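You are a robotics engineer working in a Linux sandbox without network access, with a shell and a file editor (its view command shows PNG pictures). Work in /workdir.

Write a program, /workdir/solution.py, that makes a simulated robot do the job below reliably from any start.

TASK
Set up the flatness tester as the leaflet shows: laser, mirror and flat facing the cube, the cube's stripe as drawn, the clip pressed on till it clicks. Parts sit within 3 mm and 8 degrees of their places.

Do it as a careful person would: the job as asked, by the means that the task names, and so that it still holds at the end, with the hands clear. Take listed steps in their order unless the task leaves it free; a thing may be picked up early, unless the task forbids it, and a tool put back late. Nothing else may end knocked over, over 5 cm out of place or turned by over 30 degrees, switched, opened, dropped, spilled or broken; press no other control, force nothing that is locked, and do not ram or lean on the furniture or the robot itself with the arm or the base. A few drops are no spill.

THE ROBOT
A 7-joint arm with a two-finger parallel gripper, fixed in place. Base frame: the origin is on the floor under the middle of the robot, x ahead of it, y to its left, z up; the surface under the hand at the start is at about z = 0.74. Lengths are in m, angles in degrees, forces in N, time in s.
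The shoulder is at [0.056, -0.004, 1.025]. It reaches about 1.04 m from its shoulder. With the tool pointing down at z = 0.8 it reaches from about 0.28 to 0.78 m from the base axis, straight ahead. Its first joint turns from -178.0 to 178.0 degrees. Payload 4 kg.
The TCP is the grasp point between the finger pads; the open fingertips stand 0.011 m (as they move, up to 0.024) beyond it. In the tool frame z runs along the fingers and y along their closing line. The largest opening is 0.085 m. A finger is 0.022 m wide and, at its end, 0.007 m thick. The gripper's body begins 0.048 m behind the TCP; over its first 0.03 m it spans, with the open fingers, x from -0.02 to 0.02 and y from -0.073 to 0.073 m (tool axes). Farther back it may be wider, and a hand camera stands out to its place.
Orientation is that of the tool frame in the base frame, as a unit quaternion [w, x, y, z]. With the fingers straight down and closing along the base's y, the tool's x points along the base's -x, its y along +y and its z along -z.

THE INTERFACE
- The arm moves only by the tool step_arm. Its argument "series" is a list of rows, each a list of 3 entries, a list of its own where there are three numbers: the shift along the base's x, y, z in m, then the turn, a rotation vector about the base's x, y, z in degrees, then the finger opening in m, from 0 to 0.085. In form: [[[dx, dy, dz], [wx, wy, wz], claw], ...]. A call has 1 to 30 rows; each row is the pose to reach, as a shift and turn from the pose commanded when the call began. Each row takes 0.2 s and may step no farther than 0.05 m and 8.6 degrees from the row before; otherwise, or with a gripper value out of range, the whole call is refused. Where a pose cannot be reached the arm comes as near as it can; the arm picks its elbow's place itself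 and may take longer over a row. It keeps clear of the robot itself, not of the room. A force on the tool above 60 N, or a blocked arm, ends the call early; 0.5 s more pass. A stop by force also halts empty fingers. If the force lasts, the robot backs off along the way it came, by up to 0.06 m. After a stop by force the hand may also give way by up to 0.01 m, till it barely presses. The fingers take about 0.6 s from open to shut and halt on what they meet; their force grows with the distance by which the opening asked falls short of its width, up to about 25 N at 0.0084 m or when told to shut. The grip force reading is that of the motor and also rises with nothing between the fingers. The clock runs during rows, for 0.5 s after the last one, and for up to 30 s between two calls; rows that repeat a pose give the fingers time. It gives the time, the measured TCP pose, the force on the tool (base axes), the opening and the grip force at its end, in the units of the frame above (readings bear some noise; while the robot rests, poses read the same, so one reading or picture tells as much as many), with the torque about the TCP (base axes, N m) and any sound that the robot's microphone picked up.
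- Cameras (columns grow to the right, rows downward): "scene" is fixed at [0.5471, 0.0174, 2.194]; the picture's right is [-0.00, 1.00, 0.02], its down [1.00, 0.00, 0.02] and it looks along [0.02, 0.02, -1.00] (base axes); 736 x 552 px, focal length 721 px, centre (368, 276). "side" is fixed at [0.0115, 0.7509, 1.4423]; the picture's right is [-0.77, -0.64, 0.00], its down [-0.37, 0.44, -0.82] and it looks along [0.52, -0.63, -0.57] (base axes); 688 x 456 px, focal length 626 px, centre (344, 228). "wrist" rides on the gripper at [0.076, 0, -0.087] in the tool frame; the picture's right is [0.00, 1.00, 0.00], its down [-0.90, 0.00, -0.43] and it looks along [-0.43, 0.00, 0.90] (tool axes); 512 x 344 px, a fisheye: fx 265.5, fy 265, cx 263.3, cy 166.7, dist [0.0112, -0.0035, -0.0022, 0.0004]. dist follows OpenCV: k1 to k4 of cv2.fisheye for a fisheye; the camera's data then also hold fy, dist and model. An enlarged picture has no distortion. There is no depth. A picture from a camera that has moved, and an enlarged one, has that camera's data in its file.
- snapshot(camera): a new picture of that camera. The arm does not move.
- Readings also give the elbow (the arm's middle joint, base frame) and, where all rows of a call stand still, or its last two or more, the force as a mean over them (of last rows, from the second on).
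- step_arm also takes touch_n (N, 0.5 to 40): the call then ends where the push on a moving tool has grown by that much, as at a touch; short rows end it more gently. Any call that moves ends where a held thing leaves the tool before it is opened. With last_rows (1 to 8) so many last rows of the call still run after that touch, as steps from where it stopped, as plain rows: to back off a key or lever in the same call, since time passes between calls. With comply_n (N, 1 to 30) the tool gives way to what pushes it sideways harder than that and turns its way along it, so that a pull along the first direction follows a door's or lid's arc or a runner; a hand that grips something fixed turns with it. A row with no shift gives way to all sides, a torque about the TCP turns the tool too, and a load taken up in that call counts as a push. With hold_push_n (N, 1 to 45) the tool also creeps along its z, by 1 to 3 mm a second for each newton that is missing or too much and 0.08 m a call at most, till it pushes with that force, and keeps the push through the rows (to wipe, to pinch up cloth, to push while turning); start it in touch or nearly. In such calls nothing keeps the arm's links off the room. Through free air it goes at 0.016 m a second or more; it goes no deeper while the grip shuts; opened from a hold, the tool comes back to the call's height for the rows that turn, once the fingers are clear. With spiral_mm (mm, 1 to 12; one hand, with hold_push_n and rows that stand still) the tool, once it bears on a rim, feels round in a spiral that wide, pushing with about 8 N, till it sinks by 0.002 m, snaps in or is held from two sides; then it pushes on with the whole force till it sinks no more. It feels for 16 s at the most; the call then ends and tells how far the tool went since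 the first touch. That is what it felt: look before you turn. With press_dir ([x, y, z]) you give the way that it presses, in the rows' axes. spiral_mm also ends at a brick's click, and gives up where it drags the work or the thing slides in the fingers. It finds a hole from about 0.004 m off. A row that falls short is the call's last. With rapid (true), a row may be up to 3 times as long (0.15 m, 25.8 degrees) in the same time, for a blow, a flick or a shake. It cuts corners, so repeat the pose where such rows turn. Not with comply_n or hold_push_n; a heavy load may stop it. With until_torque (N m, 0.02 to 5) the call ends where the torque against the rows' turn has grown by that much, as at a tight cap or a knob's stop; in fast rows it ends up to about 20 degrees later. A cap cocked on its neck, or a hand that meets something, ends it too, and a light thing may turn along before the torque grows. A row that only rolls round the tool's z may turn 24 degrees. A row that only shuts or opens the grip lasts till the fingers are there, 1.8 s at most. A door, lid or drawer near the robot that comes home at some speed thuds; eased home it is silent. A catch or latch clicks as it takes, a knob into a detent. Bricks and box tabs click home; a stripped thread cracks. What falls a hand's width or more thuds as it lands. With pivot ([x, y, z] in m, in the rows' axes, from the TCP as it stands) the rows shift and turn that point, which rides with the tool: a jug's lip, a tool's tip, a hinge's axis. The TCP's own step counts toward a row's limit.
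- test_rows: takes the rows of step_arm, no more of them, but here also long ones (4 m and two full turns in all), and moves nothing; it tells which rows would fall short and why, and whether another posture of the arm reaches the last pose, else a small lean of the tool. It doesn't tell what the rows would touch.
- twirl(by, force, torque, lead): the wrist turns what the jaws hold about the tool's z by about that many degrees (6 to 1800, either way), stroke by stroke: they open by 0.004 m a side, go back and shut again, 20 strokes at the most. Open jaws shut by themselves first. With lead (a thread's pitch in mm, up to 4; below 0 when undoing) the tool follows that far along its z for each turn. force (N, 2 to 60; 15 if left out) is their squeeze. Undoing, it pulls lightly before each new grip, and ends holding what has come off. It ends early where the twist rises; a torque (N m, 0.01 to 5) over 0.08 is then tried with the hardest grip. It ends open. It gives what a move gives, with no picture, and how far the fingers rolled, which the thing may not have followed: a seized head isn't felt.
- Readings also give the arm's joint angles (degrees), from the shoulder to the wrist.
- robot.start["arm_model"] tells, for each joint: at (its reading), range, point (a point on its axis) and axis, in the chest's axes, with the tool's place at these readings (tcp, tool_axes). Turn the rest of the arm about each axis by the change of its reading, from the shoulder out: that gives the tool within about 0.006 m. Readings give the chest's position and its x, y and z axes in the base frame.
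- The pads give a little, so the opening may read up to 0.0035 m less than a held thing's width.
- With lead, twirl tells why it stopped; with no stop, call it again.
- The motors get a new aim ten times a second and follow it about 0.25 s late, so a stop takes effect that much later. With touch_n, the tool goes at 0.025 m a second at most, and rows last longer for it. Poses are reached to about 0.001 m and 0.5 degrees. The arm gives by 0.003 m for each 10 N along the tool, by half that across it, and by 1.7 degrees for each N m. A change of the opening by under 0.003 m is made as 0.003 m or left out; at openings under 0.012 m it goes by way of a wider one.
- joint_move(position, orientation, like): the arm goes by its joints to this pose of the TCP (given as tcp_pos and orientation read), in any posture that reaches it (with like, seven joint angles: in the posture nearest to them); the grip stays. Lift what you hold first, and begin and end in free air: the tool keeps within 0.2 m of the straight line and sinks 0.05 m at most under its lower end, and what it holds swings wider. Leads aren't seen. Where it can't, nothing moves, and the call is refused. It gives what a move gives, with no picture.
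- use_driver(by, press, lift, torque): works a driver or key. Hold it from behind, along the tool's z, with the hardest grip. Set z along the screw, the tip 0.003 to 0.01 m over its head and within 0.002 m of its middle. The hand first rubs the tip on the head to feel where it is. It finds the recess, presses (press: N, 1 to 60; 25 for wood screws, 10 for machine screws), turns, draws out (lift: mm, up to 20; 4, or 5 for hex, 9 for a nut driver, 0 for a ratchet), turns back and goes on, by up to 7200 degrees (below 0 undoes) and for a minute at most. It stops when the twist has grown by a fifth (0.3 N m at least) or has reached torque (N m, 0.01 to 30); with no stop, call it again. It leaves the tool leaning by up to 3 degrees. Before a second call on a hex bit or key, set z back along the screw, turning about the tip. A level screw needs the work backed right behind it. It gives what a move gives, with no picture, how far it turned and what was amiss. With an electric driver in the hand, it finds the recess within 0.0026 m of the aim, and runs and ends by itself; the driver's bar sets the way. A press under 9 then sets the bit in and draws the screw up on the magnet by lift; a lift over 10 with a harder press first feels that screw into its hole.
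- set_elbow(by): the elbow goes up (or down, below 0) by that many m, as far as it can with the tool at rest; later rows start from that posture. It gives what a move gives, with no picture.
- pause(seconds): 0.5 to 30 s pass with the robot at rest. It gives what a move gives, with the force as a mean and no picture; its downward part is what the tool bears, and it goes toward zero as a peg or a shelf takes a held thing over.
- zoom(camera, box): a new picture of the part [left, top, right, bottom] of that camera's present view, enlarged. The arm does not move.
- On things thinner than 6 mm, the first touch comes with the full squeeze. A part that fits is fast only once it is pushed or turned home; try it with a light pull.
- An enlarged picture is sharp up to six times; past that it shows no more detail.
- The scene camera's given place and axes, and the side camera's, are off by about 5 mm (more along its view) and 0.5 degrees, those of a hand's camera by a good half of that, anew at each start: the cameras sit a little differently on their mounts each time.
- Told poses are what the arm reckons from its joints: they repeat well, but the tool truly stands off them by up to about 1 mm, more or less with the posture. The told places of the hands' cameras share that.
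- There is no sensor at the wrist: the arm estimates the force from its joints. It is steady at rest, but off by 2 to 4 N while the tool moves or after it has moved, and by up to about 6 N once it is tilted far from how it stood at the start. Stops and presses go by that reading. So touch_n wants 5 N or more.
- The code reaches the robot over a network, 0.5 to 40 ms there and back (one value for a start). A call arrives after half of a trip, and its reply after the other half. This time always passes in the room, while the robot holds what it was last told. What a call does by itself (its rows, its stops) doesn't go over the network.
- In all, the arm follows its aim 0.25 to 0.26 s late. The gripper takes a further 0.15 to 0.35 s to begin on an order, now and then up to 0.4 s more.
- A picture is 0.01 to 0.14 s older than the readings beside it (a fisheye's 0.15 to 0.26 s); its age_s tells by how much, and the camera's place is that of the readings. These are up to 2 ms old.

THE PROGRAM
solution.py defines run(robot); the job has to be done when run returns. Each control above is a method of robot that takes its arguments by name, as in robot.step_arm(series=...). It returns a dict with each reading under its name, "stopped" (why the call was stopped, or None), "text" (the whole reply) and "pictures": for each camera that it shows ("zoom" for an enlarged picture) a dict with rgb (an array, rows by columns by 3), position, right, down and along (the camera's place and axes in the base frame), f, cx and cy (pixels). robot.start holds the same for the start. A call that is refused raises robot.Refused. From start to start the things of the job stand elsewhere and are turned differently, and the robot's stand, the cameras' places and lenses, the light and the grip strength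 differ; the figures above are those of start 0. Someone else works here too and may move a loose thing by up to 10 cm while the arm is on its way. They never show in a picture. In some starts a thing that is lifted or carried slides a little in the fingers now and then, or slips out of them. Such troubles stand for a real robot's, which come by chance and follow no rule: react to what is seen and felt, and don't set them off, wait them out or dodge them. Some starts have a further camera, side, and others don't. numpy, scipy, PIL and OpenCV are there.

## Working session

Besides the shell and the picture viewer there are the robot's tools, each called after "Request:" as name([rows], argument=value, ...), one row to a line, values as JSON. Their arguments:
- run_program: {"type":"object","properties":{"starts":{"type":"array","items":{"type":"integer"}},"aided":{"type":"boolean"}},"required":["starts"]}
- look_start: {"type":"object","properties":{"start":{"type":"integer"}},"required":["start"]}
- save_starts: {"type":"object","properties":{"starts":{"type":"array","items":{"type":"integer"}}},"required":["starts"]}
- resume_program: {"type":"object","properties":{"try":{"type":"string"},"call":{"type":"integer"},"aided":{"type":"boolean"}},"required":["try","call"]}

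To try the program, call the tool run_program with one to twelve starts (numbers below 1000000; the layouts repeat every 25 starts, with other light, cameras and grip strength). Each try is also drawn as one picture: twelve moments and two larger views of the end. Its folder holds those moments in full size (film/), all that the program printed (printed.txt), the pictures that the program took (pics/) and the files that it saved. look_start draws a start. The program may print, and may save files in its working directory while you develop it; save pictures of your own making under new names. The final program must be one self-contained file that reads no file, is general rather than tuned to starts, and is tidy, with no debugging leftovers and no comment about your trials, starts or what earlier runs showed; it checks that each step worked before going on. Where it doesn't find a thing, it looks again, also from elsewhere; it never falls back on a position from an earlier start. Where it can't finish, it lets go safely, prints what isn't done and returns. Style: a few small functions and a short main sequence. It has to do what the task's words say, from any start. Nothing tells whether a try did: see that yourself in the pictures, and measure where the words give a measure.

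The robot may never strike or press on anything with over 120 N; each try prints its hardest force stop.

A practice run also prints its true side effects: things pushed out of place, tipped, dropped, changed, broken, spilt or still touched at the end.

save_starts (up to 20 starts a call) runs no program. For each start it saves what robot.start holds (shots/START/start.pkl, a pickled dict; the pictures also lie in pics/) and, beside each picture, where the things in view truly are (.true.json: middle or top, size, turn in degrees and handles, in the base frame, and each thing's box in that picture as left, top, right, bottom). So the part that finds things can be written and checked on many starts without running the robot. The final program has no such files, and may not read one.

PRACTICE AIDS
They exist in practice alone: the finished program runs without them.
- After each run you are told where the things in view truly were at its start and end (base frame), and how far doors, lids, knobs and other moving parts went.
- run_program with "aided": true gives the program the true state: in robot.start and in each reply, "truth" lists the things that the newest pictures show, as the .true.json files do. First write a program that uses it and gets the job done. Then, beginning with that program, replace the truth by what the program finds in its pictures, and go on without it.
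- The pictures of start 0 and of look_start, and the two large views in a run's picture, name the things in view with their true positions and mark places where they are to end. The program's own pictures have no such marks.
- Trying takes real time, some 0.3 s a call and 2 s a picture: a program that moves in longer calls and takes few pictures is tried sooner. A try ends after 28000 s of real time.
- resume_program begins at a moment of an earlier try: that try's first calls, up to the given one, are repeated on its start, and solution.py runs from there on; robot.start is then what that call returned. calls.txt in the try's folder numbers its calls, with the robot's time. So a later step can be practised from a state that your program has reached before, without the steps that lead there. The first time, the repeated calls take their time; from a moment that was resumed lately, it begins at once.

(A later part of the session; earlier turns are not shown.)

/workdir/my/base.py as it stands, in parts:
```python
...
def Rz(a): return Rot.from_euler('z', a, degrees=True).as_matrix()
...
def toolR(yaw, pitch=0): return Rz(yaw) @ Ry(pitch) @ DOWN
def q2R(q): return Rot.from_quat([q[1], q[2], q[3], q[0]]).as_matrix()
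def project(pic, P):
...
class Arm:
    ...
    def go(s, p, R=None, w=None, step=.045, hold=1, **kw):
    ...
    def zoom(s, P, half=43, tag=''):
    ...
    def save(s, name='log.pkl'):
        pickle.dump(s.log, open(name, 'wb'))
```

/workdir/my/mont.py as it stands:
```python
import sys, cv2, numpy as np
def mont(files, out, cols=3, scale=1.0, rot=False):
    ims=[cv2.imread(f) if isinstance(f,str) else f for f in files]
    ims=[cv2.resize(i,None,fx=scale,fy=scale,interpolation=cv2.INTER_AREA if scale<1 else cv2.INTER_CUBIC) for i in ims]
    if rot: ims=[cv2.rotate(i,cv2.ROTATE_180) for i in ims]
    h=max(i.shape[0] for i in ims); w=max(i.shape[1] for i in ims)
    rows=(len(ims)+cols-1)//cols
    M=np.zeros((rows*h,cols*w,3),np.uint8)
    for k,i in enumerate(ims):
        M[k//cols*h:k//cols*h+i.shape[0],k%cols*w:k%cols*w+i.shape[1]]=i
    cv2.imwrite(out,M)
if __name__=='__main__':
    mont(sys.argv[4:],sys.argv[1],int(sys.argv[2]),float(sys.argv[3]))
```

View /workdir/my/m1.png

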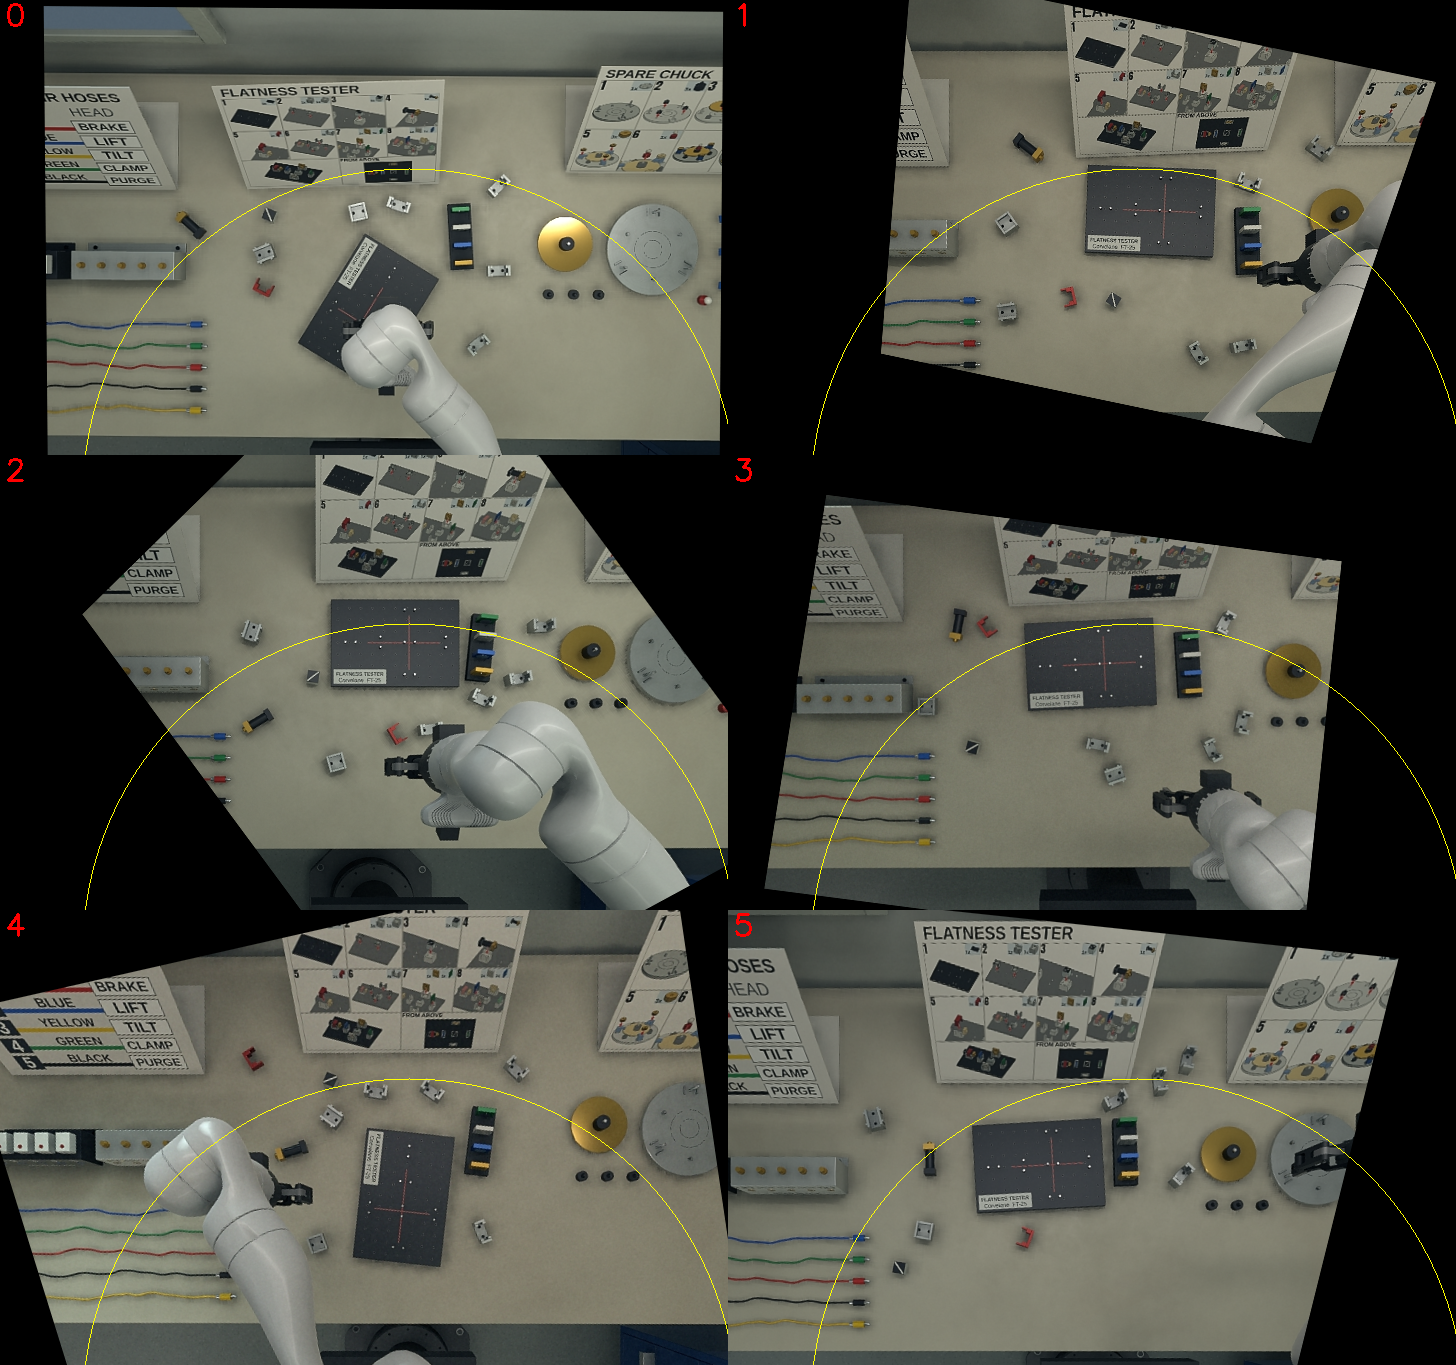

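View /workdir/my/m2.png

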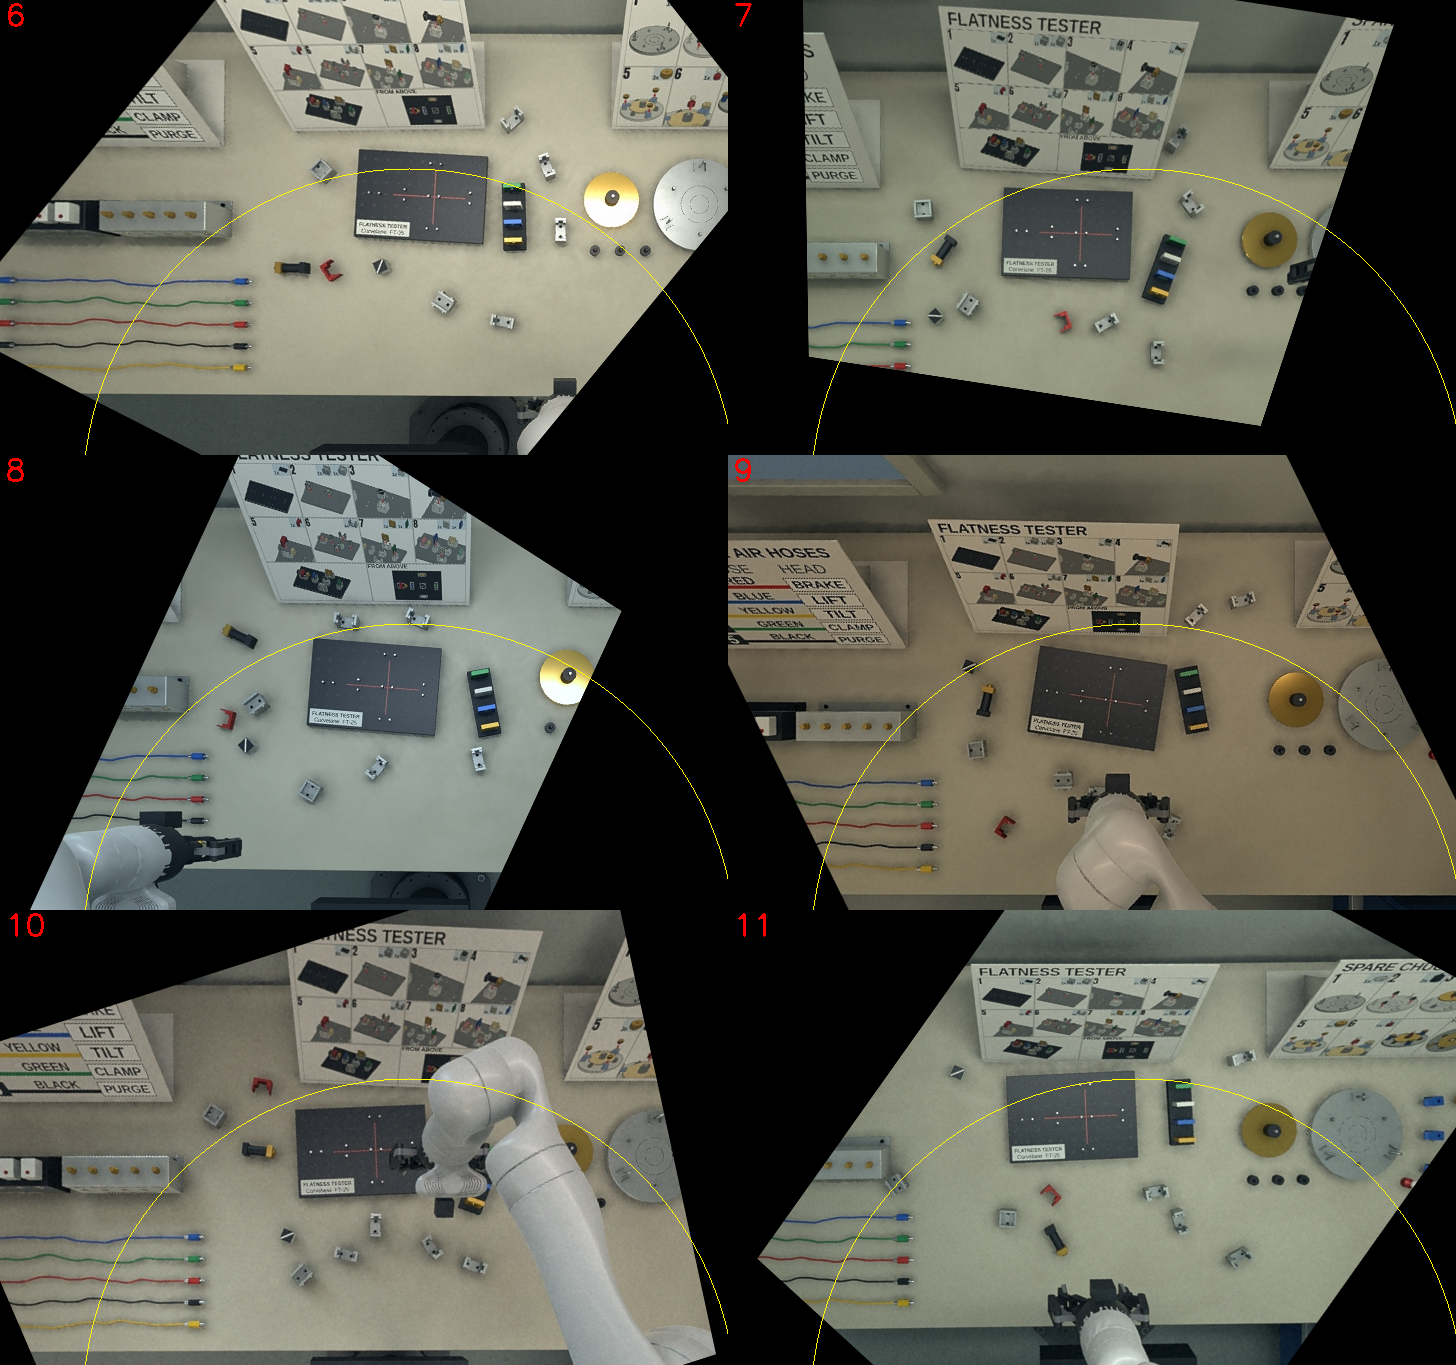

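```bash
cd /workdir; cat >> my/base.py <<'EOF'

def fk(model, q):
    R = np.eye(3); t = np.zeros(3); pts = []; axes = []
    for p, a, d in zip(np.array(model['point']), np.array(model['axis']), np.radians(np.array(q) - model['at'])):
        a = a/np.linalg.norm(a)
        pts.append(R @ p + t); axes.append(R @ a)
        Q = Rot.from_rotvec(a*d).as_matrix()
        t = t + R @ (p - Q @ p); R = R @ Q
    return R @ model['tcp'] + t, R @ np.array(model['tool_axes']).T, np.array(pts), np.array(axes)
EOF
cat > my/e2.py <<'EOF'
def side(a, robot, P, half, cam='side'):
    pic = robot.start['pictures'][cam]
    u, v = project(pic, P)[0]
    z = robot.zoom(camera=cam, box=[max(0,u-half*1.5), max(0,v-half), min(pic['rgb'].shape[1], u+half*1.5), min(pic['rgb'].shape[0], v+half)])
    a.log.append(dict(tag='hand', pic=z['pictures']['zoom'], tcp=a.r['tcp_pos'], q=a.r['orientation'], J=a.r['joint angles'], w=a.r['grip_width']))
def run(robot):
    a = Arm(robot)
    P = np.array([.45, .1, .86])
    for yaw in (40, -5, -50, -95, -140):
        for w in ((.085, .04, 0) if yaw in (40, -50) else (.085,)):
            a.go(P, toolR(yaw), w=w, hold=4)
            side(a, robot, P + [0,0,.08], 95)
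            if yaw in (40,-50):
                side(a, robot, P + [0,0,.03], 45)
            if yaw == 40:
                a.zoom(P, half=130, tag='fingers')
                a.log.append(dict(tag='fish', pic=robot.snapshot(camera='wrist')['pictures']['wrist'], tcp=a.r['tcp_pos'], q=a.r['orientation'], J=a.r['joint angles'], w=a.r['grip_width']))
    a.save()
EOF
cat my/base.py my/e2.py > solution.py
```

```text
(no output)
```

Request:
run_program(starts=[0], aided=true)

```text
start 0: the program ran to its end; ended at 21 s after 31 calls; force stops 0; side effects: none; picture: runs/005_start0/film.png
truly, at the start (base frame, m): breadboard middle [0.466, 0.089, 0.752], turned 149.0 degrees; slotted holder middle [0.395, -0.151, 0.757], turned 130.0 degrees; gold flat middle [0.573, -0.115, 0.768], turned -86.0 degrees; slotted holder middle [0.696, 0.024, 0.757], turned 72.0 degrees; blue lens middle [0.61, -0.112, 0.768], turned -86.0 degrees; slotted holder middle [0.556, -0.193, 0.757], turned -87.0 degrees; white screen middle [0.648, -0.11, 0.768], turned -86.0 degrees; slotted holder middle [0.739, -0.191, 0.757], turned -45.0 degrees; green mirror middle [0.686, -0.107, 0.768], turned -86.0 degrees; cube seat middle [0.681, 0.112, 0.753], turned -77.0 degrees; splitter cube middle [0.673, 0.305, 0.752], turned -22.0 degrees; laser cradle middle [0.589, 0.315, 0.756], turned -68.0 degrees; laser middle [0.652, 0.48, 0.752], turned 48.0 degrees; laser clip middle [0.515, 0.318, 0.749], turned 153.0 degrees; slotted block middle [0.629, -0.111, 0.749], turned -86.0 degrees
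truly, at the end (base frame, m): breadboard middle [0.466, 0.089, 0.752], turned 149.0 degrees; slotted holder middle [0.395, -0.151, 0.757], turned 130.0 degrees; gold flat middle [0.573, -0.115, 0.768], turned -86.0 degrees; slotted holder middle [0.696, 0.024, 0.757], turned 72.0 degrees; blue lens middle [0.61, -0.112, 0.768], turned -86.0 degrees; slotted holder middle [0.556, -0.193, 0.757], turned -87.0 degrees; white screen middle [0.648, -0.11, 0.768], turned -86.0 degrees; slotted holder middle [0.739, -0.191, 0.757], turned -45.0 degrees; green mirror middle [0.686, -0.107, 0.768], turned -86.0 degrees; cube seat middle [0.681, 0.112, 0.753], turned -77.0 degrees; splitter cube middle [0.673, 0.305, 0.752], turned -22.0 degrees; laser cradle middle [0.589, 0.315, 0.756], turned -68.0 degrees; laser middle [0.652, 0.48, 0.752], turned 48.0 degrees; laser clip middle [0.515, 0.318, 0.749], turned 153.0 degrees; slotted block middle [0.629, -0.111, 0.749], turned -86.0 degrees; leaflet middle [0.834, 0.15, 0.873], turned -88.0 degrees
go [0.45 0.1  0.86] err [-0.3  0.1  0.1] [-0.19  0.18 -0.12] F [0.7, 0.8, -0.2] w 0.0851 0.0 J [-30.4, 58.0, -81.9, 108.8, 60.9, 73.7, 148.1] t 2.5 None real 1.1 []
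go [0.45 0.1  0.86] err [-0.2  0.1  0.1] [-0.19  0.18 -0.12] F [0.7, 0.9, -0.2] w 0.04 0.1 J [-30.4, 58.0, -82.0, 108.7, 60.9, 73.7, 148.1] t 4.9 None real 1.0 []
go [0.45 0.1  0.86] err [-0.2  0.2  0.1] [-0.19  0.18 -0.12] F [0.7, 0.9, -0.2] w 0.0 19.6 J [-30.4, 58.0, -82.0, 108.7, 60.9, 73.7, 148.1] t 6.8 None real 0.9 []
go [0.45 0.1  0.86] err [ 0.4  0.  -0.3] [-0.11  0.   -0.04] F [1.5, -0.3, 0.7] w 0.0847 0.1 J [-29.0, 51.1, -73.6, 108.9, 55.0, 65.8, 108.7] t 9.4 None real 1.2 []
go [0.45 0.1  0.86] err [ 0.2 -0.1 -0.4] [ 0.16 -0.2   0.1 ] F [1.6, 1.3, 1.3] w 0.0847 0.0 J [-26.2, 44.2, -64.0, 109.4, 47.5, 58.0, 70.7] t 11.9 None real 1.2 []
go [0.45 0.1  0.86] err [ 0.2 -0.1 -0.4] [ 0.16 -0.2   0.1 ] F [1.6, 1.5, 1.3] w 0.04 0.0 J [-26.2, 44.2, -64.0, 109.4, 47.5, 58.0, 70.7] t 14.1 None real 1.0 []
go [0.45 0.1  0.86] err [ 0.2 -0.1 -0.4] [ 0.16 -0.2   0.1 ] F [1.7, 1.4, 1.3] w 0.0 19.1 J [-26.2, 44.2, -64.0, 109.4, 47.5, 58.0, 70.7] t 16.0 None real 1.1 []
go [0.45 0.1  0.86] err [-0.5  0.2 -0.1] [-0.16  0.01  0.06] F [1.5, 0.0, -0.9] w 0.0851 0.1 J [-20.9, 38.3, -53.0, 109.3, 38.7, 52.4, 33.7] t 18.5 None real 1.2 []
go [0.45 0.1  0.86] err [ 0.4  0.3 -0.2] [ 0.04 -0.11 -0.12] F [1.6, -0.4, -1.2] w 0.0851 0.1 J [-13.6, 33.2, -40.1, 109.5, 28.6, 47.5, -1.8] t 21.0 None real 1.1 []
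```

```bash
cd /workdir; cat > my/v1.py <<'EOF'
import sys; sys.path.insert(0,'/workdir/my')
from base import *
from mont import mont
L=pickle.load(open('runs/005_start0/log.pkl','rb'))
ims=[]
for i,l in enumerate(L):
    print(i,l['tag'],l['w'],l['pic']['f'])
    im=np.clip((l['pic']['rgb'][:,:,::-1]/255.)**.6*255,0,255).astype(np.uint8).copy()
    R=q2R(l['q']); p=np.array(l['tcp'])
    if l['tag']=='hand':
        for P in ([0,0,0],[.076,0,-.087],[0,0,-.048],[0,0,-.15]):
            u=project(l['pic'],p+R@P)[0]; cv2.circle(im,tuple(int(x) for x in u),2,(0,0,255),-1)
    ims.append(im)
mont([ims[i] for i in (0,12,13,14,19,20)],'my/m1.png',2)
mont([ims[i] for i in (1,5,9,2,6,10,3,7,11)],'my/m2.png',3,.8)
EOF
python3 my/v1.py
```

```text
0 hand 0.0851 1503.4
1 hand 0.0851 3173.9
2 fingers 0.0851 400.6
3 fish 0.0851 265.5
4 hand 0.04 1503.4
5 hand 0.04 3173.9
6 fingers 0.04 400.6
7 fish 0.04 265.5
8 hand 0.0 1503.4
9 hand 0.0 3173.9
10 fingers 0.0 400.6
11 fish 0.0 265.5
12 hand 0.0847 1503.4
13 hand 0.0847 1503.4
14 hand 0.0847 3173.9
15 hand 0.04 1503.4
16 hand 0.04 3173.9
17 hand 0.0 1503.4
18 hand 0.0 3173.9
19 hand 0.0851 1503.4
20 hand 0.0851 1503.4
```

View /workdir/my/m1.png

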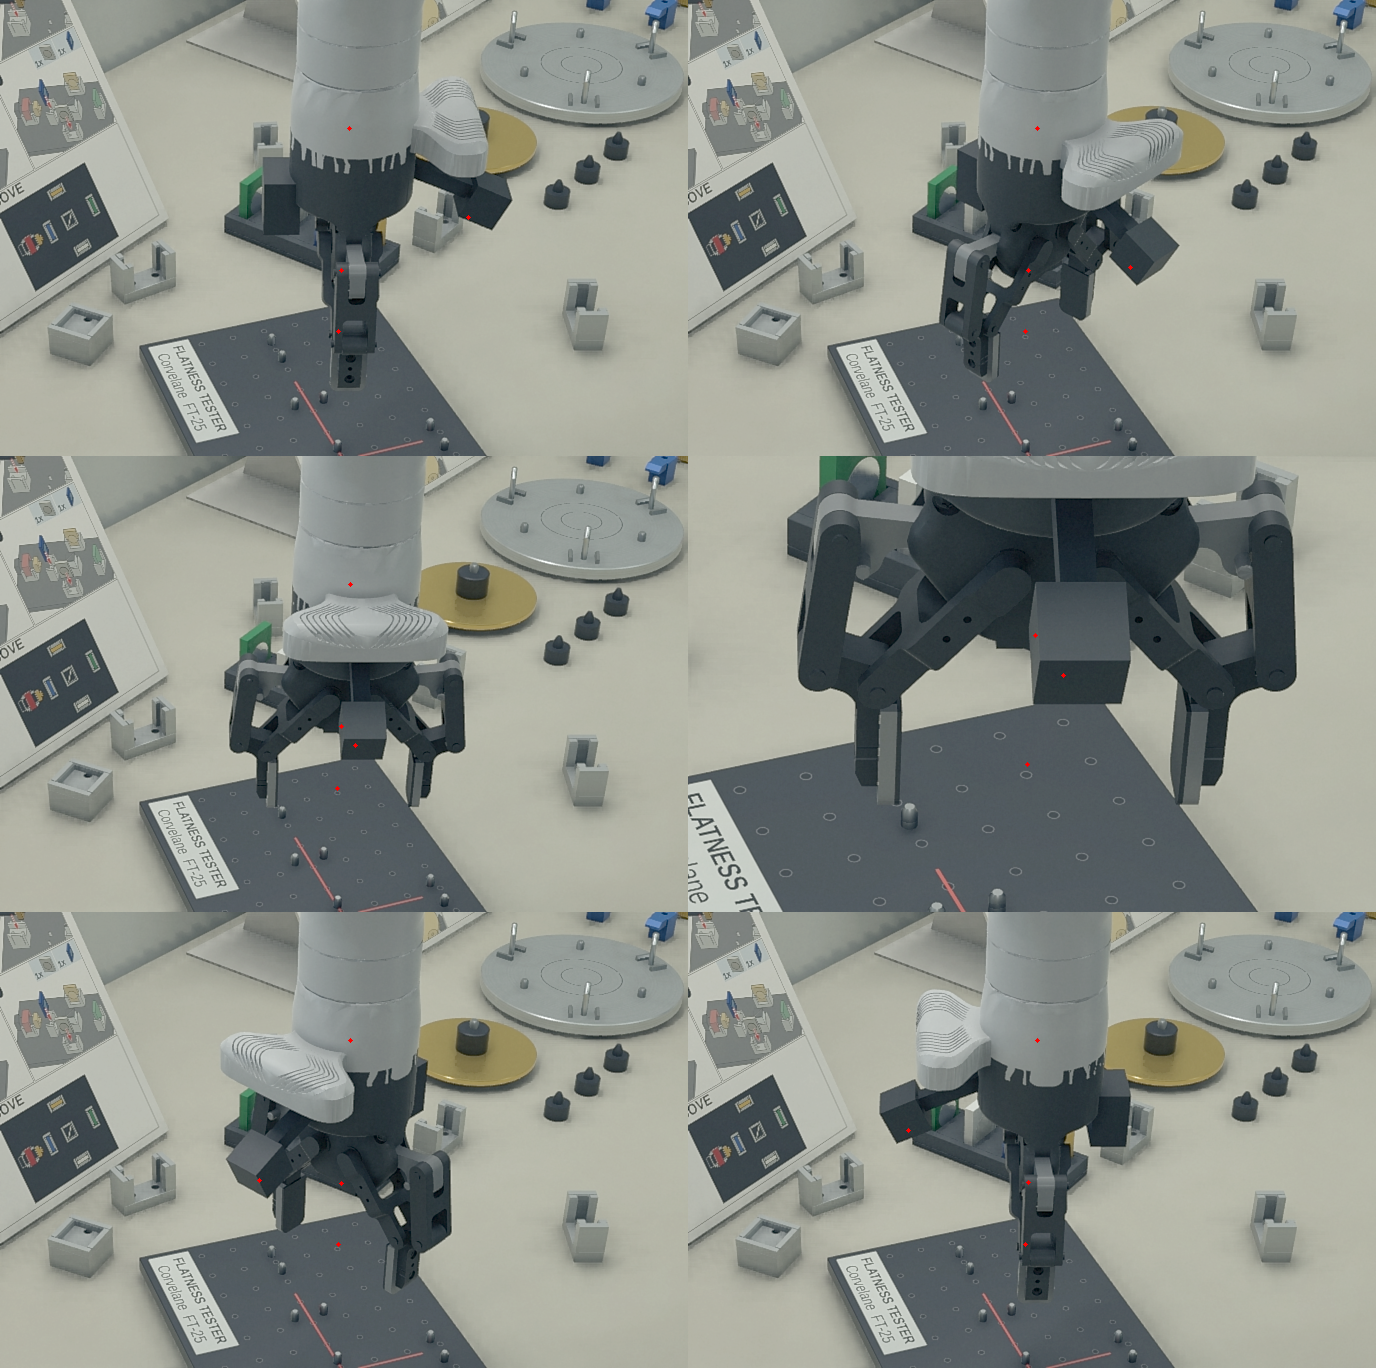

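View /workdir/my/m2.png

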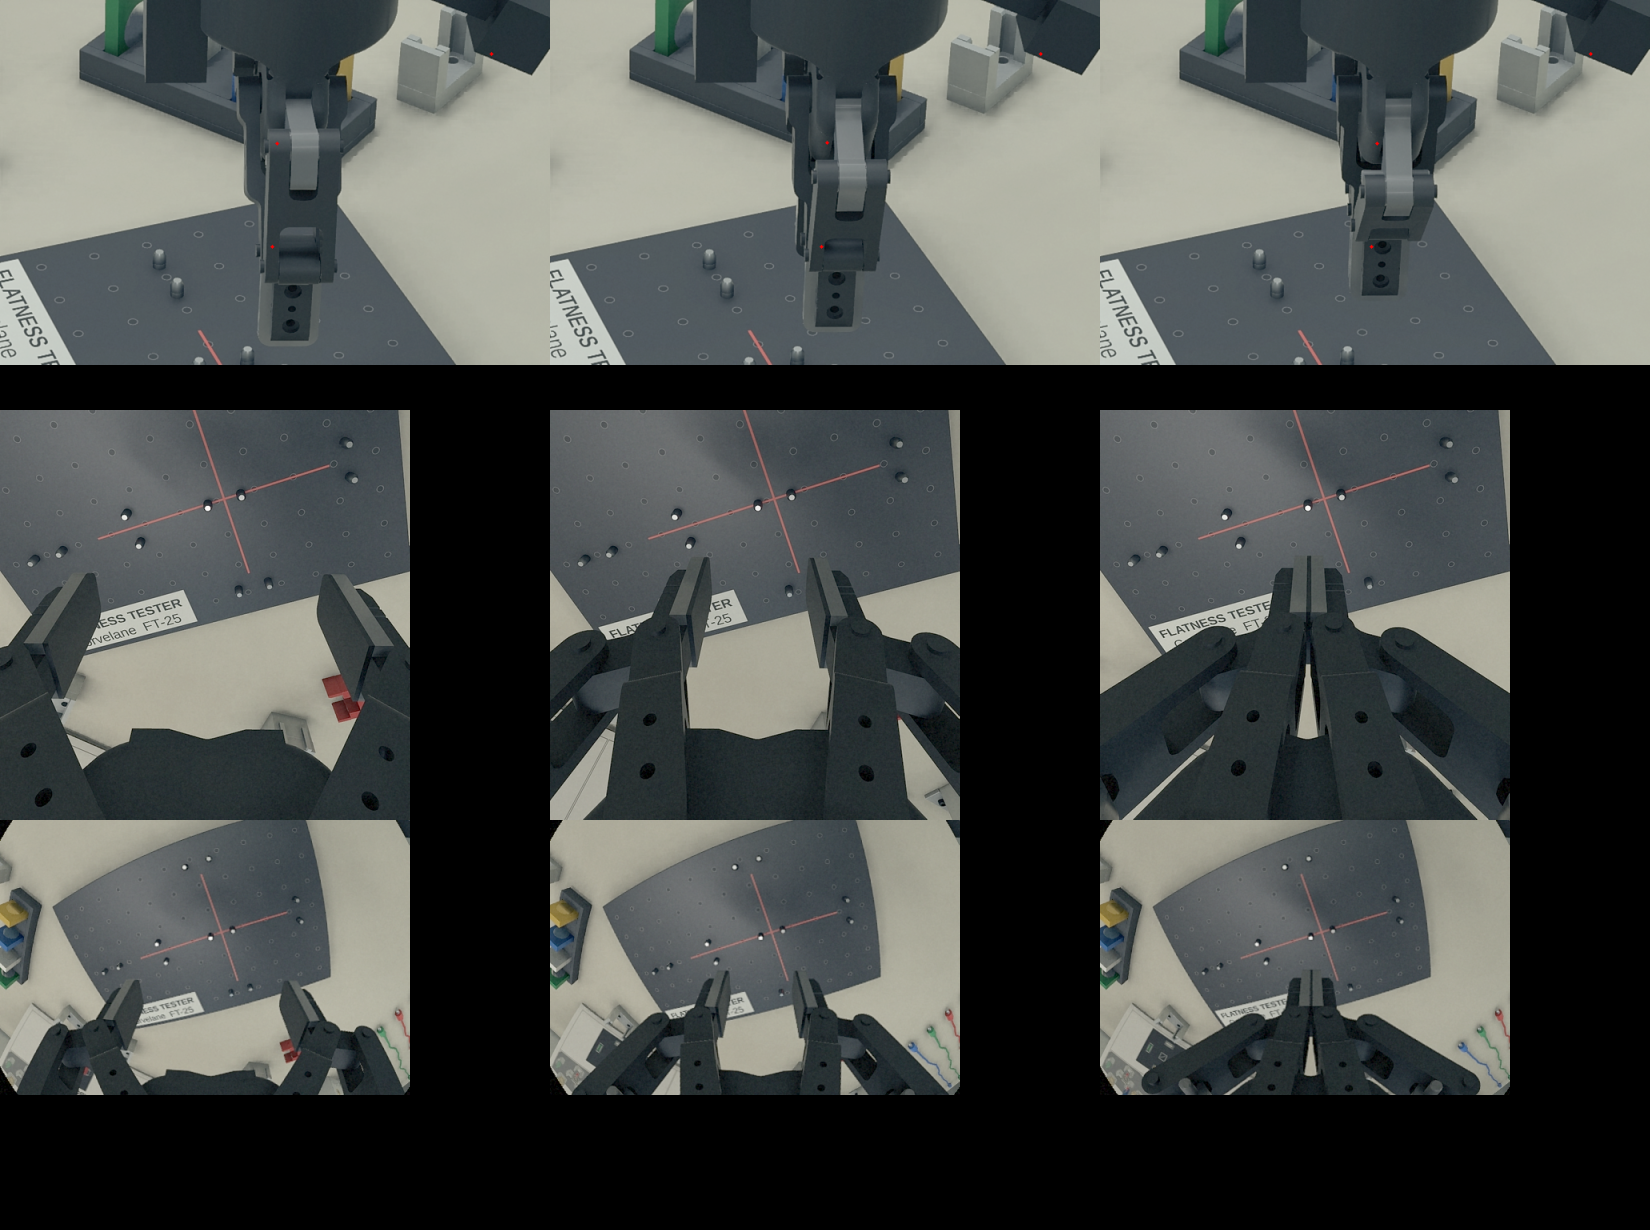

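```bash
cd /workdir; cat > my/e3.py <<'EOF'
def view(a, c, yaw, tilt, dist, half, tag):
    # camera looks at c from the given heading, tilt = angle of the line of sight from vertical
    pitch = -(tilt - 15)
    R = toolR(yaw, pitch)
    los = Rz(yaw) @ [np.sin(np.radians(tilt)), 0, -np.cos(np.radians(tilt))]
    p = c - los*dist - R @ [.076, 0, -.087]
    if p[2] < .83:
        print('low', p); return
    r = a.go(p, R, hold=2)
    a.p = a.p if np.linalg.norm(a.p - r['tcp_pos']) < .002 and np.linalg.norm(a.R - q2R(r['orientation'])) < .03 else np.array(r['tcp_pos'])
    if np.linalg.norm(a.R - q2R(r['orientation'])) > .03: a.R = q2R(r['orientation'])
    a.zoom(c, half=half, tag=tag)
def run(robot):
    a = Arm(robot)
    r = robot.test_rows(series=[[[.1,0,-.2],[0,0,0],.085], [[.1,0,-.2],[0,0,120],.085], [[.5,0,-.2],[0,0,0],.085]])
    print(r)
    r = robot.test_rows(series=[[[.1,0,-.2],[0,0,0],.085], [[.1,0,-.2],[0,0,-170],.085], [[.1,0,-.2],[0,0,-220],.085]])
    print(r)
    r = robot.test_rows(series=[[[.1,0,-.2],[0,0,0],.085], [[.4,0,-.2],[0,0,0],.085]])
    print(r)
    T = robot.start['truth']
    def th(n): return [t for t in T if t['name']==n][0]
    b = np.array(th('breadboard')['centre'])
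    for yaw, tilt, dist in ((0,15,.3),(50,15,.3),(-60,15,.3),(-120,15,.3),(-180,10,.3),(-230,15,.3),(-170,30,.3),(-90,40,.3),(0,40,.3),(0,0,.26),(0,15,.4),(0,15,.22)):
        view(a, b, yaw, tilt, dist, 125 if dist<.35 else 100, 'board')
    for n in ['slotted holder', 'laser cradle', 'cube seat', 'laser clip', 'laser', 'splitter cube', 'slotted block']:
        c = np.array(th(n)['centre'])
        far = np.hypot(*c[:2]) > .6
        vs = ((0,10,.19),(0,45,.2),(60,45,.2),(-60,45,.2)) + (((-150,10,.19),) if far else ((-130,35,.2),(-200,35,.2))) + ((-60,5,.19),)
        for yaw, tilt, dist in vs:
            view(a, c, yaw, tilt, dist + (.02 if n=='slotted block' else 0), {'laser':58, 'slotted block':95}.get(n,43), n)
    a.save()
EOF
cat my/base.py my/e3.py > solution.py
```

```text
(no output)
```

Request:
run_program(starts=[0], aided=true)

```text
start 0: the program ran to its end; ended at 154 s after 167 calls; force stops 0; side effects: none; picture: runs/006_start0/film.png
truly, at the start (base frame, m): breadboard middle [0.466, 0.089, 0.752], turned 149.0 degrees; slotted holder middle [0.395, -0.151, 0.757], turned 130.0 degrees; gold flat middle [0.573, -0.115, 0.768], turned -86.0 degrees; slotted holder middle [0.696, 0.024, 0.757], turned 72.0 degrees; blue lens middle [0.61, -0.112, 0.768], turned -86.0 degrees; slotted holder middle [0.556, -0.193, 0.757], turned -87.0 degrees; white screen middle [0.648, -0.11, 0.768], turned -86.0 degrees; slotted holder middle [0.739, -0.191, 0.757], turned -45.0 degrees; green mirror middle [0.686, -0.107, 0.768], turned -86.0 degrees; cube seat middle [0.681, 0.112, 0.753], turned -77.0 degrees; splitter cube middle [0.673, 0.305, 0.752], turned -22.0 degrees; laser cradle middle [0.589, 0.315, 0.756],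 turned -68.0 degrees; laser middle [0.652, 0.48, 0.752], turned 48.0 degrees; laser clip middle [0.515, 0.318, 0.749], turned 153.0 degrees; slotted block middle [0.629, -0.111, 0.749], turned -86.0 degrees
truly, at the end (base frame, m): breadboard middle [0.466, 0.089, 0.752], turned 149.0 degrees; slotted holder middle [0.395, -0.151, 0.757], turned 130.0 degrees; gold flat middle [0.573, -0.115, 0.768], turned -86.0 degrees; slotted holder middle [0.696, 0.024, 0.757], turned 72.0 degrees; blue lens middle [0.61, -0.112, 0.768], turned -86.0 degrees; slotted holder middle [0.556, -0.193, 0.757], turned -87.0 degrees; white screen middle [0.648, -0.11, 0.768], turned -86.0 degrees; slotted holder middle [0.739, -0.191, 0.757], turned -45.0 degrees; green mirror middle [0.686, -0.107, 0.768], turned -86.0 degrees; cube seat middle [0.681, 0.112, 0.753], turned -77.0 degrees; splitter cube middle [0.673, 0.305, 0.752], turned -22.0 degrees; laser cradle middle [0.589, 0.315, 0.756], turned -68.0 degrees; laser middle [0.652, 0.48, 0.752], turned 48.0 degrees; laser clip middle [0.515, 0.318, 0.749], turned 153.0 degrees; slotted block middle [0.629, -0.111, 0.749], turned -86.0 degrees; master disk middle [0.615, -0.34, 0.765], turned 90.0 degrees
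.0] w 0.0851 0.0 J [52.1, 82.6, -54.3, 1.8, 83.9, 93.4, 96.1] t 117.4 None real 2.0 []
go [0.6216 0.4624 0.8458] err [11.7 29.8  9.1] [-40.11   0.34 109.73] F [2.3, 0.6, 1.0] w 0.0851 0.0 J [51.9, 82.5, -54.4, 1.6, 83.4, 93.9, 93.3] t 118.1 None real 1.2 []
go [0.6736 0.4426 0.8424] err [-35.5  39.6  10.6] [-23.65 -23.61  18.8 ] F [1.8, 0.3, 0.3] w 0.0851 0.0 J [49.0, 81.7, -57.1, 1.1, 80.2, 94.3, 92.1] t 119.0 None real 0.9 []
go [0.7081 0.305  0.8458] err [-11.4  24.5   0.4] [-0.59 -3.74 -5.71] F [1.6, -0.9, 2.3] w 0.0851 0.0 J [27.3, 80.5, -66.7, 1.2, 66.2, 100.3, 145.9] t 121.4 None real 1.4 []
go [0.6409 0.305  0.8561] err [0.5 0.  0. ] [-0.08 -0.27 -0.14] F [5.0, 0.7, 1.0] w 0.0851 0.1 J [6.1, 57.7, -57.0, 86.8, 85.6, 60.5, 89.7] t 124.0 None real 1.2 []
go [0.6569 0.2772 0.8561] err [0.1 0.2 0.1] [ 0.3  -0.34 -0.11] F [3.4, 2.2, 2.4] w 0.0851 0.1 J [-18.7, 78.9, -89.6, 83.5, 81.8, 60.6, 174.3] t 126.6 None real 1.4 []
go [0.6569 0.3328 0.8561] err [ 0.4  0.5 -0.3] [-0.14  0.05 -0.23] F [2.6, 0.8, -0.3] w 0.0851 0.0 J [33.0, 72.9, -43.4, 30.9, 68.7, 96.6, 66.1] t 130.6 None real 1.9 []
go [0.6426 0.2874 0.8458] err [ 0.2 -0.  -0. ] [ 0.16  0.18 -0.05] F [2.6, 0.4, 0.8] w 0.0851 0.0 J [5.8, 63.2, -54.2, 59.3, 49.6, 72.7, -21.9] t 134.0 None real 1.8 []
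go [0.6946 0.2676 0.8424] err [-0.1  0.3 -0.4] [-0.09  0.01 -0.28] F [1.1, -0.5, 0.8] w 0.0851 0.0 J [7.0, 75.8, -67.4, 30.2, 53.7, 90.6, 84.9] t 137.3 None real 1.7 []
go [ 0.6607 -0.111   0.8625] err [ 0.  -0.2  0.3] [-0.13 -0.07 -0.34] F [1.2, -0.3, 0.1] w 0.0851 0.0 J [-31.9, 71.1, -75.0, 53.7, 64.5, 94.3, 160.4] t 140.0 None real 1.6 []
go [ 0.5828 -0.111   0.8672] err [0.  0.3 0.4] [-0.11 -0.27 -0.03] F [3.2, 2.5, 0.7] w 0.0851 0.0 J [-61.9, 60.8, -80.4, 114.6, 93.6, 51.9, 120.3] t 142.0 None real 0.9 []
go [ 0.6059 -0.151   0.8672] err [-10.7  19.2   0.2] [  0.14  -0.45 -28.67] F [3.5, 1.1, 2.4] w 0.0851 0.0 J [-65.9, 89.0, -107.2, 101.1, 88.1, 76.4, 175.5] t 144.0 None real 1.0 []
go [ 0.6059 -0.071   0.8672] err [-0.4  0.4  0.1] [ 0.01 -0.13 -0.1 ] F [2.0, -1.5, -0.5] w 0.0851 0.1 J [-31.6, 69.7, -83.5, 97.3, 95.6, 98.1, 56.7] t 147.4 None real 1.7 []
go [ 0.6016 -0.1268  0.8625] err [ 0.  -0.5 -0.1] [ 0.19  0.07 -0.17] F [2.4, 0.6, 0.9] w 0.0851 0.1 J [-48.9, 75.7, -93.3, 80.9, 76.4, 90.4, -3.3] t 150.7 None real 1.4 []
go [ 0.6497 -0.1469  0.8593] err [-0.5 -0.4  0.1] [ 0.17 -0.02 -0.14] F [1.2, -0.4, 0.0] w 0.0851 0.0 J [-38.5, 80.3, -95.4, 51.0, 75.8, 102.9, 104.5] t 154.0 None real 1.5 []
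```

```bash
cd /workdir; P=runs/006_start0; head -3 $P/printed.txt | cut -c1-1500; sed -n 4,16p $P/printed.txt | cut -c1-190; cat > my/v2.py <<'EOF'
import sys; sys.path.insert(0,'/workdir/my')
from base import *
from mont import mont
L=pickle.load(open('runs/006_start0/log.pkl','rb'))
print([(i,l['tag'][-6:]) for i,l in enumerate(L)])
def g(l): return np.clip((l['pic']['rgb'][:,:,::-1]/255.)**.7*255,0,255).astype(np.uint8).copy()
mont([g(l) for l in L if l['tag']=='board'][::2],'my/m1.png',3)
mont([g(l) for l in L if l['tag']=='slotted block'],'my/m2.png',3)
EOF
python3 my/v2.py
```

```text
{'stopped': None, 'text': 'would fall short: row 2, 3 (row 2: joint 6, 7 at its end (1 is at the shoulder); short by 0.0 m and 63.0 degrees; no clear posture reaches the last pose from here)', 'would fall short': 'row 2, 3 (row 2: joint 6, 7 at its end (1 is at the shoulder); short by 0.0 m and 63.0 degrees; no clear posture reaches the last pose from here)', 'truth': [{'name': 'breadboard', 'centre': [0.466, 0.089, 0.752], 'size': [0.28, 0.19, 0.024], 'yaw': 149.0, 'tilt': 0, 'foot_top_z': [0.74, 0.764]}, {'name': 'slotted holder', 'centre': [0.395, -0.151, 0.757], 'size': [0.048, 0.022, 0.034], 'yaw': 130.0, 'tilt': 0, 'foot_top_z': [0.74, 0.774]}, {'name': 'gold flat', 'centre': [0.573, -0.115, 0.768], 'size': [0.036, 0.008, 0.046], 'yaw': -86.0, 'tilt': 0, 'foot_top_z': [0.745, 0.791]}, {'name': 'slotted holder', 'centre': [0.696, 0.024, 0.757], 'size': [0.048, 0.022, 0.034], 'yaw': 72.0, 'tilt': 0, 'foot_top_z': [0.74, 0.774]}, {'name': 'blue lens', 'centre': [0.61, -0.112, 0.768], 'size': [0.036, 0.008, 0.046], 'yaw': -86.0, 'tilt': 0, 'foot_top_z': [0.745, 0.791]}, {'name': 'slotted holder', 'centre': [0.556, -0.193, 0.757], 'size': [0.048, 0.022, 0.034], 'yaw': -87.0, 'tilt':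 0, 'foot_top_z': [0.74, 0.774]}, {'name': 'white screen', 'centre': [0.648, -0.11, 0.768], 'size': [0.036, 0.008, 0.046], 'yaw': -86.0, 'tilt': 0, 'foot_top_z': [0.745, 0.791]}, {'name': 'slotted holder', 'centre': [0.739, -0.191, 0.757], 'size': [0.048, 0.022, 0.034], 'yaw': -45.0, 'tilt': 0, 'f
{'stopped': None, 'text': 'every row is in reach', 'every row is in reach': '', 'truth': [{'name': 'breadboard', 'centre': [0.466, 0.089, 0.752], 'size': [0.28, 0.19, 0.024], 'yaw': 149.0, 'tilt': 0, 'foot_top_z': [0.74, 0.764]}, {'name': 'slotted holder', 'centre': [0.395, -0.151, 0.757], 'size': [0.048, 0.022, 0.034], 'yaw': 130.0, 'tilt': 0, 'foot_top_z': [0.74, 0.774]}, {'name': 'gold flat', 'centre': [0.573, -0.115, 0.768], 'size': [0.036, 0.008, 0.046], 'yaw': -86.0, 'tilt': 0, 'foot_top_z': [0.745, 0.791]}, {'name': 'slotted holder', 'centre': [0.696, 0.024, 0.757], 'size': [0.048, 0.022, 0.034], 'yaw': 72.0, 'tilt': 0, 'foot_top_z': [0.74, 0.774]}, {'name': 'blue lens', 'centre': [0.61, -0.112, 0.768], 'size': [0.036, 0.008, 0.046], 'yaw': -86.0, 'tilt': 0, 'foot_top_z': [0.745, 0.791]}, {'name': 'slotted holder', 'centre': [0.556, -0.193, 0.757], 'size': [0.048, 0.022, 0.034], 'yaw': -87.0, 'tilt': 0, 'foot_top_z': [0.74, 0.774]}, {'name': 'white screen', 'centre': [0.648, -0.11, 0.768], 'size': [0.036, 0.008, 0.046], 'yaw': -86.0, 'tilt': 0, 'foot_top_z': [0.745, 0.791]}, {'name': 'slotted holder', 'centre': [0.739, -0.191, 0.757], 'size': [0.048, 0.022, 0.034], 'yaw': -45.0, 'tilt': 0, 'foot_top_z': [0.74, 0.774]}, {'name': 'green mirror', 'centre': [0.686, -0.107, 0.768], 'size': [0.036, 0.008, 0.046], 'yaw': -86.0, 'tilt': 0, 'foot_top_z': [0.745, 0.791]}, {'name': 'cube seat', 'centre': [0.681, 0.112, 0.753], 'size': [0.036, 0.036, 0.026], 'yaw': -77.0, 'tilt': 
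{'stopped': None, 'text': 'would fall short: row 2 (row 2: joint 4, 7 at its end (1 is at the shoulder); short by 0.084 m and 0.0 degrees; no clear posture reaches the last pose from here; it does with the tool turned by [0.0, -30.0, 0.0] degrees about the base axes)', 'would fall short': 'row 2 (row 2: joint 4, 7 at its end (1 is at the shoulder); short by 0.084 m and 0.0 degrees; no clear posture reaches the last pose from here; it does with the tool turned by [0.0, -30.0, 0.0] degrees about the base axes)', 'truth': [{'name': 'breadboard', 'centre': [0.466, 0.089, 0.752], 'size': [0.28, 0.19, 0.024], 'yaw': 149.0, 'tilt': 0, 'foot_top_z': [0.74, 0.764]}, {'name': 'slotted holder', 'centre': [0.395, -0.151, 0.757], 'size': [0.048, 0.022, 0.034], 'yaw': 130.0, 'tilt': 0, 'foot_top_z': [0.74, 0.774]}, {'name': 'gold flat', 'centre': [0.573, -0.115, 0.768], 'size': [0.036, 0.008, 0.046], 'yaw': -86.0, 'tilt': 0, 'foot_top_z': [0.745, 0.791]}, {'name': 'slotted holder', 'centre': [0.696, 0.024, 0.757], 'size': [0.048, 0.022, 0.034], 'yaw': 72.0, 'tilt': 0, 'foot_top_z': [0.74, 0.774]}, {'name': 'blue lens', 'centre': [0.61, -0.112, 0.768], 'size': [0.036, 0.008, 0.046], 'yaw': -86.0, 'tilt': 0, 'foot_top_z': [0.745, 0.791]}, {'name': 'slotted holder', 'centre': [0.556, -0.193, 0.757], 'size': [0.048, 0.022, 0.034], 'yaw': -87.0, 'tilt': 0, 'foot_top_z': [0.74, 0.774]}, {'name': 'white screen', 'centre': [0.648, -0.11, 0.768], 'size': [0.036, 0.008, 0.046], 'yaw': -86.0, 'tilt':
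go [0.4644 0.089  0.9548] err [-0.3 -0.1 -0.2] [0.11 0.   0.  ] F [2.2, -1.1, 0.0] w 0.0851 0.2 J [-33.5, 44.5, -80.6, 98.7, 45.1, 77.2, 124.0] t 1.7 None real 0.8 []
go [0.4649 0.0877 0.9548] err [ 0.2 -0.1  0.5] [ 0.   0.  -0.2] F [1.0, 0.3, 0.2] w 0.0851 0.0 J [-33.9, 53.3, -91.4, 98.5, 53.4, 86.0, 166.0] t 4.1 None real 1.1 []
go [0.4652 0.0904 0.9548] err [ 0.3 -0.3  0.2] [-0.26  0.02 -0.1 ] F [1.0, -0.2, 1.1] w 0.0851 0.1 J [-29.1, 35.0, -65.7, 98.5, 34.1, 69.3, 74.5] t 7.8 None real 1.9 []
go [0.4668 0.0904 0.9548] err [ 0.3 -0.1  0. ] [-0.02  0.26  0.1 ] F [1.1, -0.6, 0.1] w 0.0851 0.0 J [-21.5, 28.4, -49.7, 98.2, 23.6, 64.7, 25.0] t 10.3 None real 1.3 []
go [0.45   0.089  0.9541] err [0.4 0.4 0.5] [-0.1   0.07 -0.23] F [1.2, 0.3, 0.8] w 0.0851 0.0 J [-12.8, 18.5, -34.1, 106.4, 14.8, 54.4, -28.0] t 12.8 None real 1.1 []
go [0.4671 0.0877 0.9548] err [-0.1  0.1  0.3] [-0.1   0.05 -0.05] F [3.7, 0.2, 1.1] w 0.0851 0.1 J [-4.8, 21.9, -23.0, 99.1, 9.6, 61.1, -71.4] t 15.2 None real 1.1 []
go [0.5193 0.0984 0.9474] err [ 0.   0.2 -0.3] [ 0.04 -0.23 -0.17] F [0.3, -1.1, -1.2] w 0.0851 0.1 J [-6.5, 42.1, -35.2, 72.7, 19.2, 86.4, -18.1] t 17.7 None real 1.1 []
go [0.466  0.1762 0.9351] err [-0.1  0.  -0.1] [-0.    0.04  0.16] F [1.4, -0.7, -2.3] w 0.0851 0.1 J [10.6, 43.0, -47.3, 84.6, 44.0, 89.5, 24.7] t 20.8 None real 1.4 []
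go [0.3788 0.089  0.9351] err [-0.2 -0.2 -0.3] [ 0.14  0.07 -0.09] F [3.1, 1.1, 1.4] w 0.0851 0.0 J [-50.8, 26.5, -97.2, 136.3, 65.9, 48.0, 89.7] t 24.1 None real 1.5 []
go [0.5169 0.089  0.9083] err [-0.2  0.  -0.4] [ 0.1  -0.18 -0.13] F [0.1, 0.0, -1.7] w 0.0851 0.0 J [-22.4, 60.0, -73.9, 77.1, 45.9, 92.8, 132.1] t 26.1 None real 1.0 []
go [0.4385 0.089  1.0514] err [-0.2 -0.3 -0.4] [-0.11 -0.11 -0.23] F [1.5, 0.1, -0.3] w 0.0851 0.1 J [-37.9, 38.3, -90.6, 91.1, 38.3, 89.5, 126.5] t 27.8 None real 0.8 []
go [0.4851 0.089  0.8775] err [-0.4 -0.4 -0.4] [-0.11  0.   -0.23] F [2.2, 1.5, -1.0] w 0.0851 0.0 J [-29.8, 52.6, -74.8, 101.9, 54.3, 70.9, 119.2] t 29.7 None real 0.9 []
go [ 0.4301 -0.151   0.8508] err [-0.1  0.1  0.1] [ 0.22 -0.07 -0.12] F [1.6, 0.7, -0.2] w 0.0851 0.0 J [-63.4, 57.7, -77.2, 105.5, 57.6, 75.2, 147.4] t 31.8 None real 0.9 []
[(0, 'board'), (1, 'board'), (2, 'board'), (3, 'board'), (4, 'board'), (5, 'board'), (6, 'board'), (7, 'board'), (8, 'board'), (9, 'board'), (10, 'board'), (11, 'board'), (12, 'holder'), (13, 'holder'), (14, 'holder'), (15, 'holder'), (16, 'holder'), (17, 'holder'), (18, 'holder'), (19, 'cradle'), (20, 'cradle'), (21, 'cradle'), (22, 'cradle'), (23, 'cradle'), (24, 'cradle'), (25, 'e seat'), (26, 'e seat'), (27, 'e seat'), (28, 'e seat'), (29, 'e seat'), (30, 'e seat'), (31, 'r clip'), (32, 'r clip'), (33, 'r clip'), (34, 'r clip'), (35, 'r clip'), (36, 'r clip'), (37, 'laser'), (38, 'laser'), (39, 'laser'), (40, 'laser'), (41, 'laser'), (42, 'laser'), (43, 'r cube'), (44, 'r cube'), (45, 'r cube'), (46, 'r cube'), (47, 'r cube'), (48, 'r cube'), (49, ' block'), (50, ' block'), (51, ' block'), (52, ' block'), (53, ' block'), (54, ' block')]
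```

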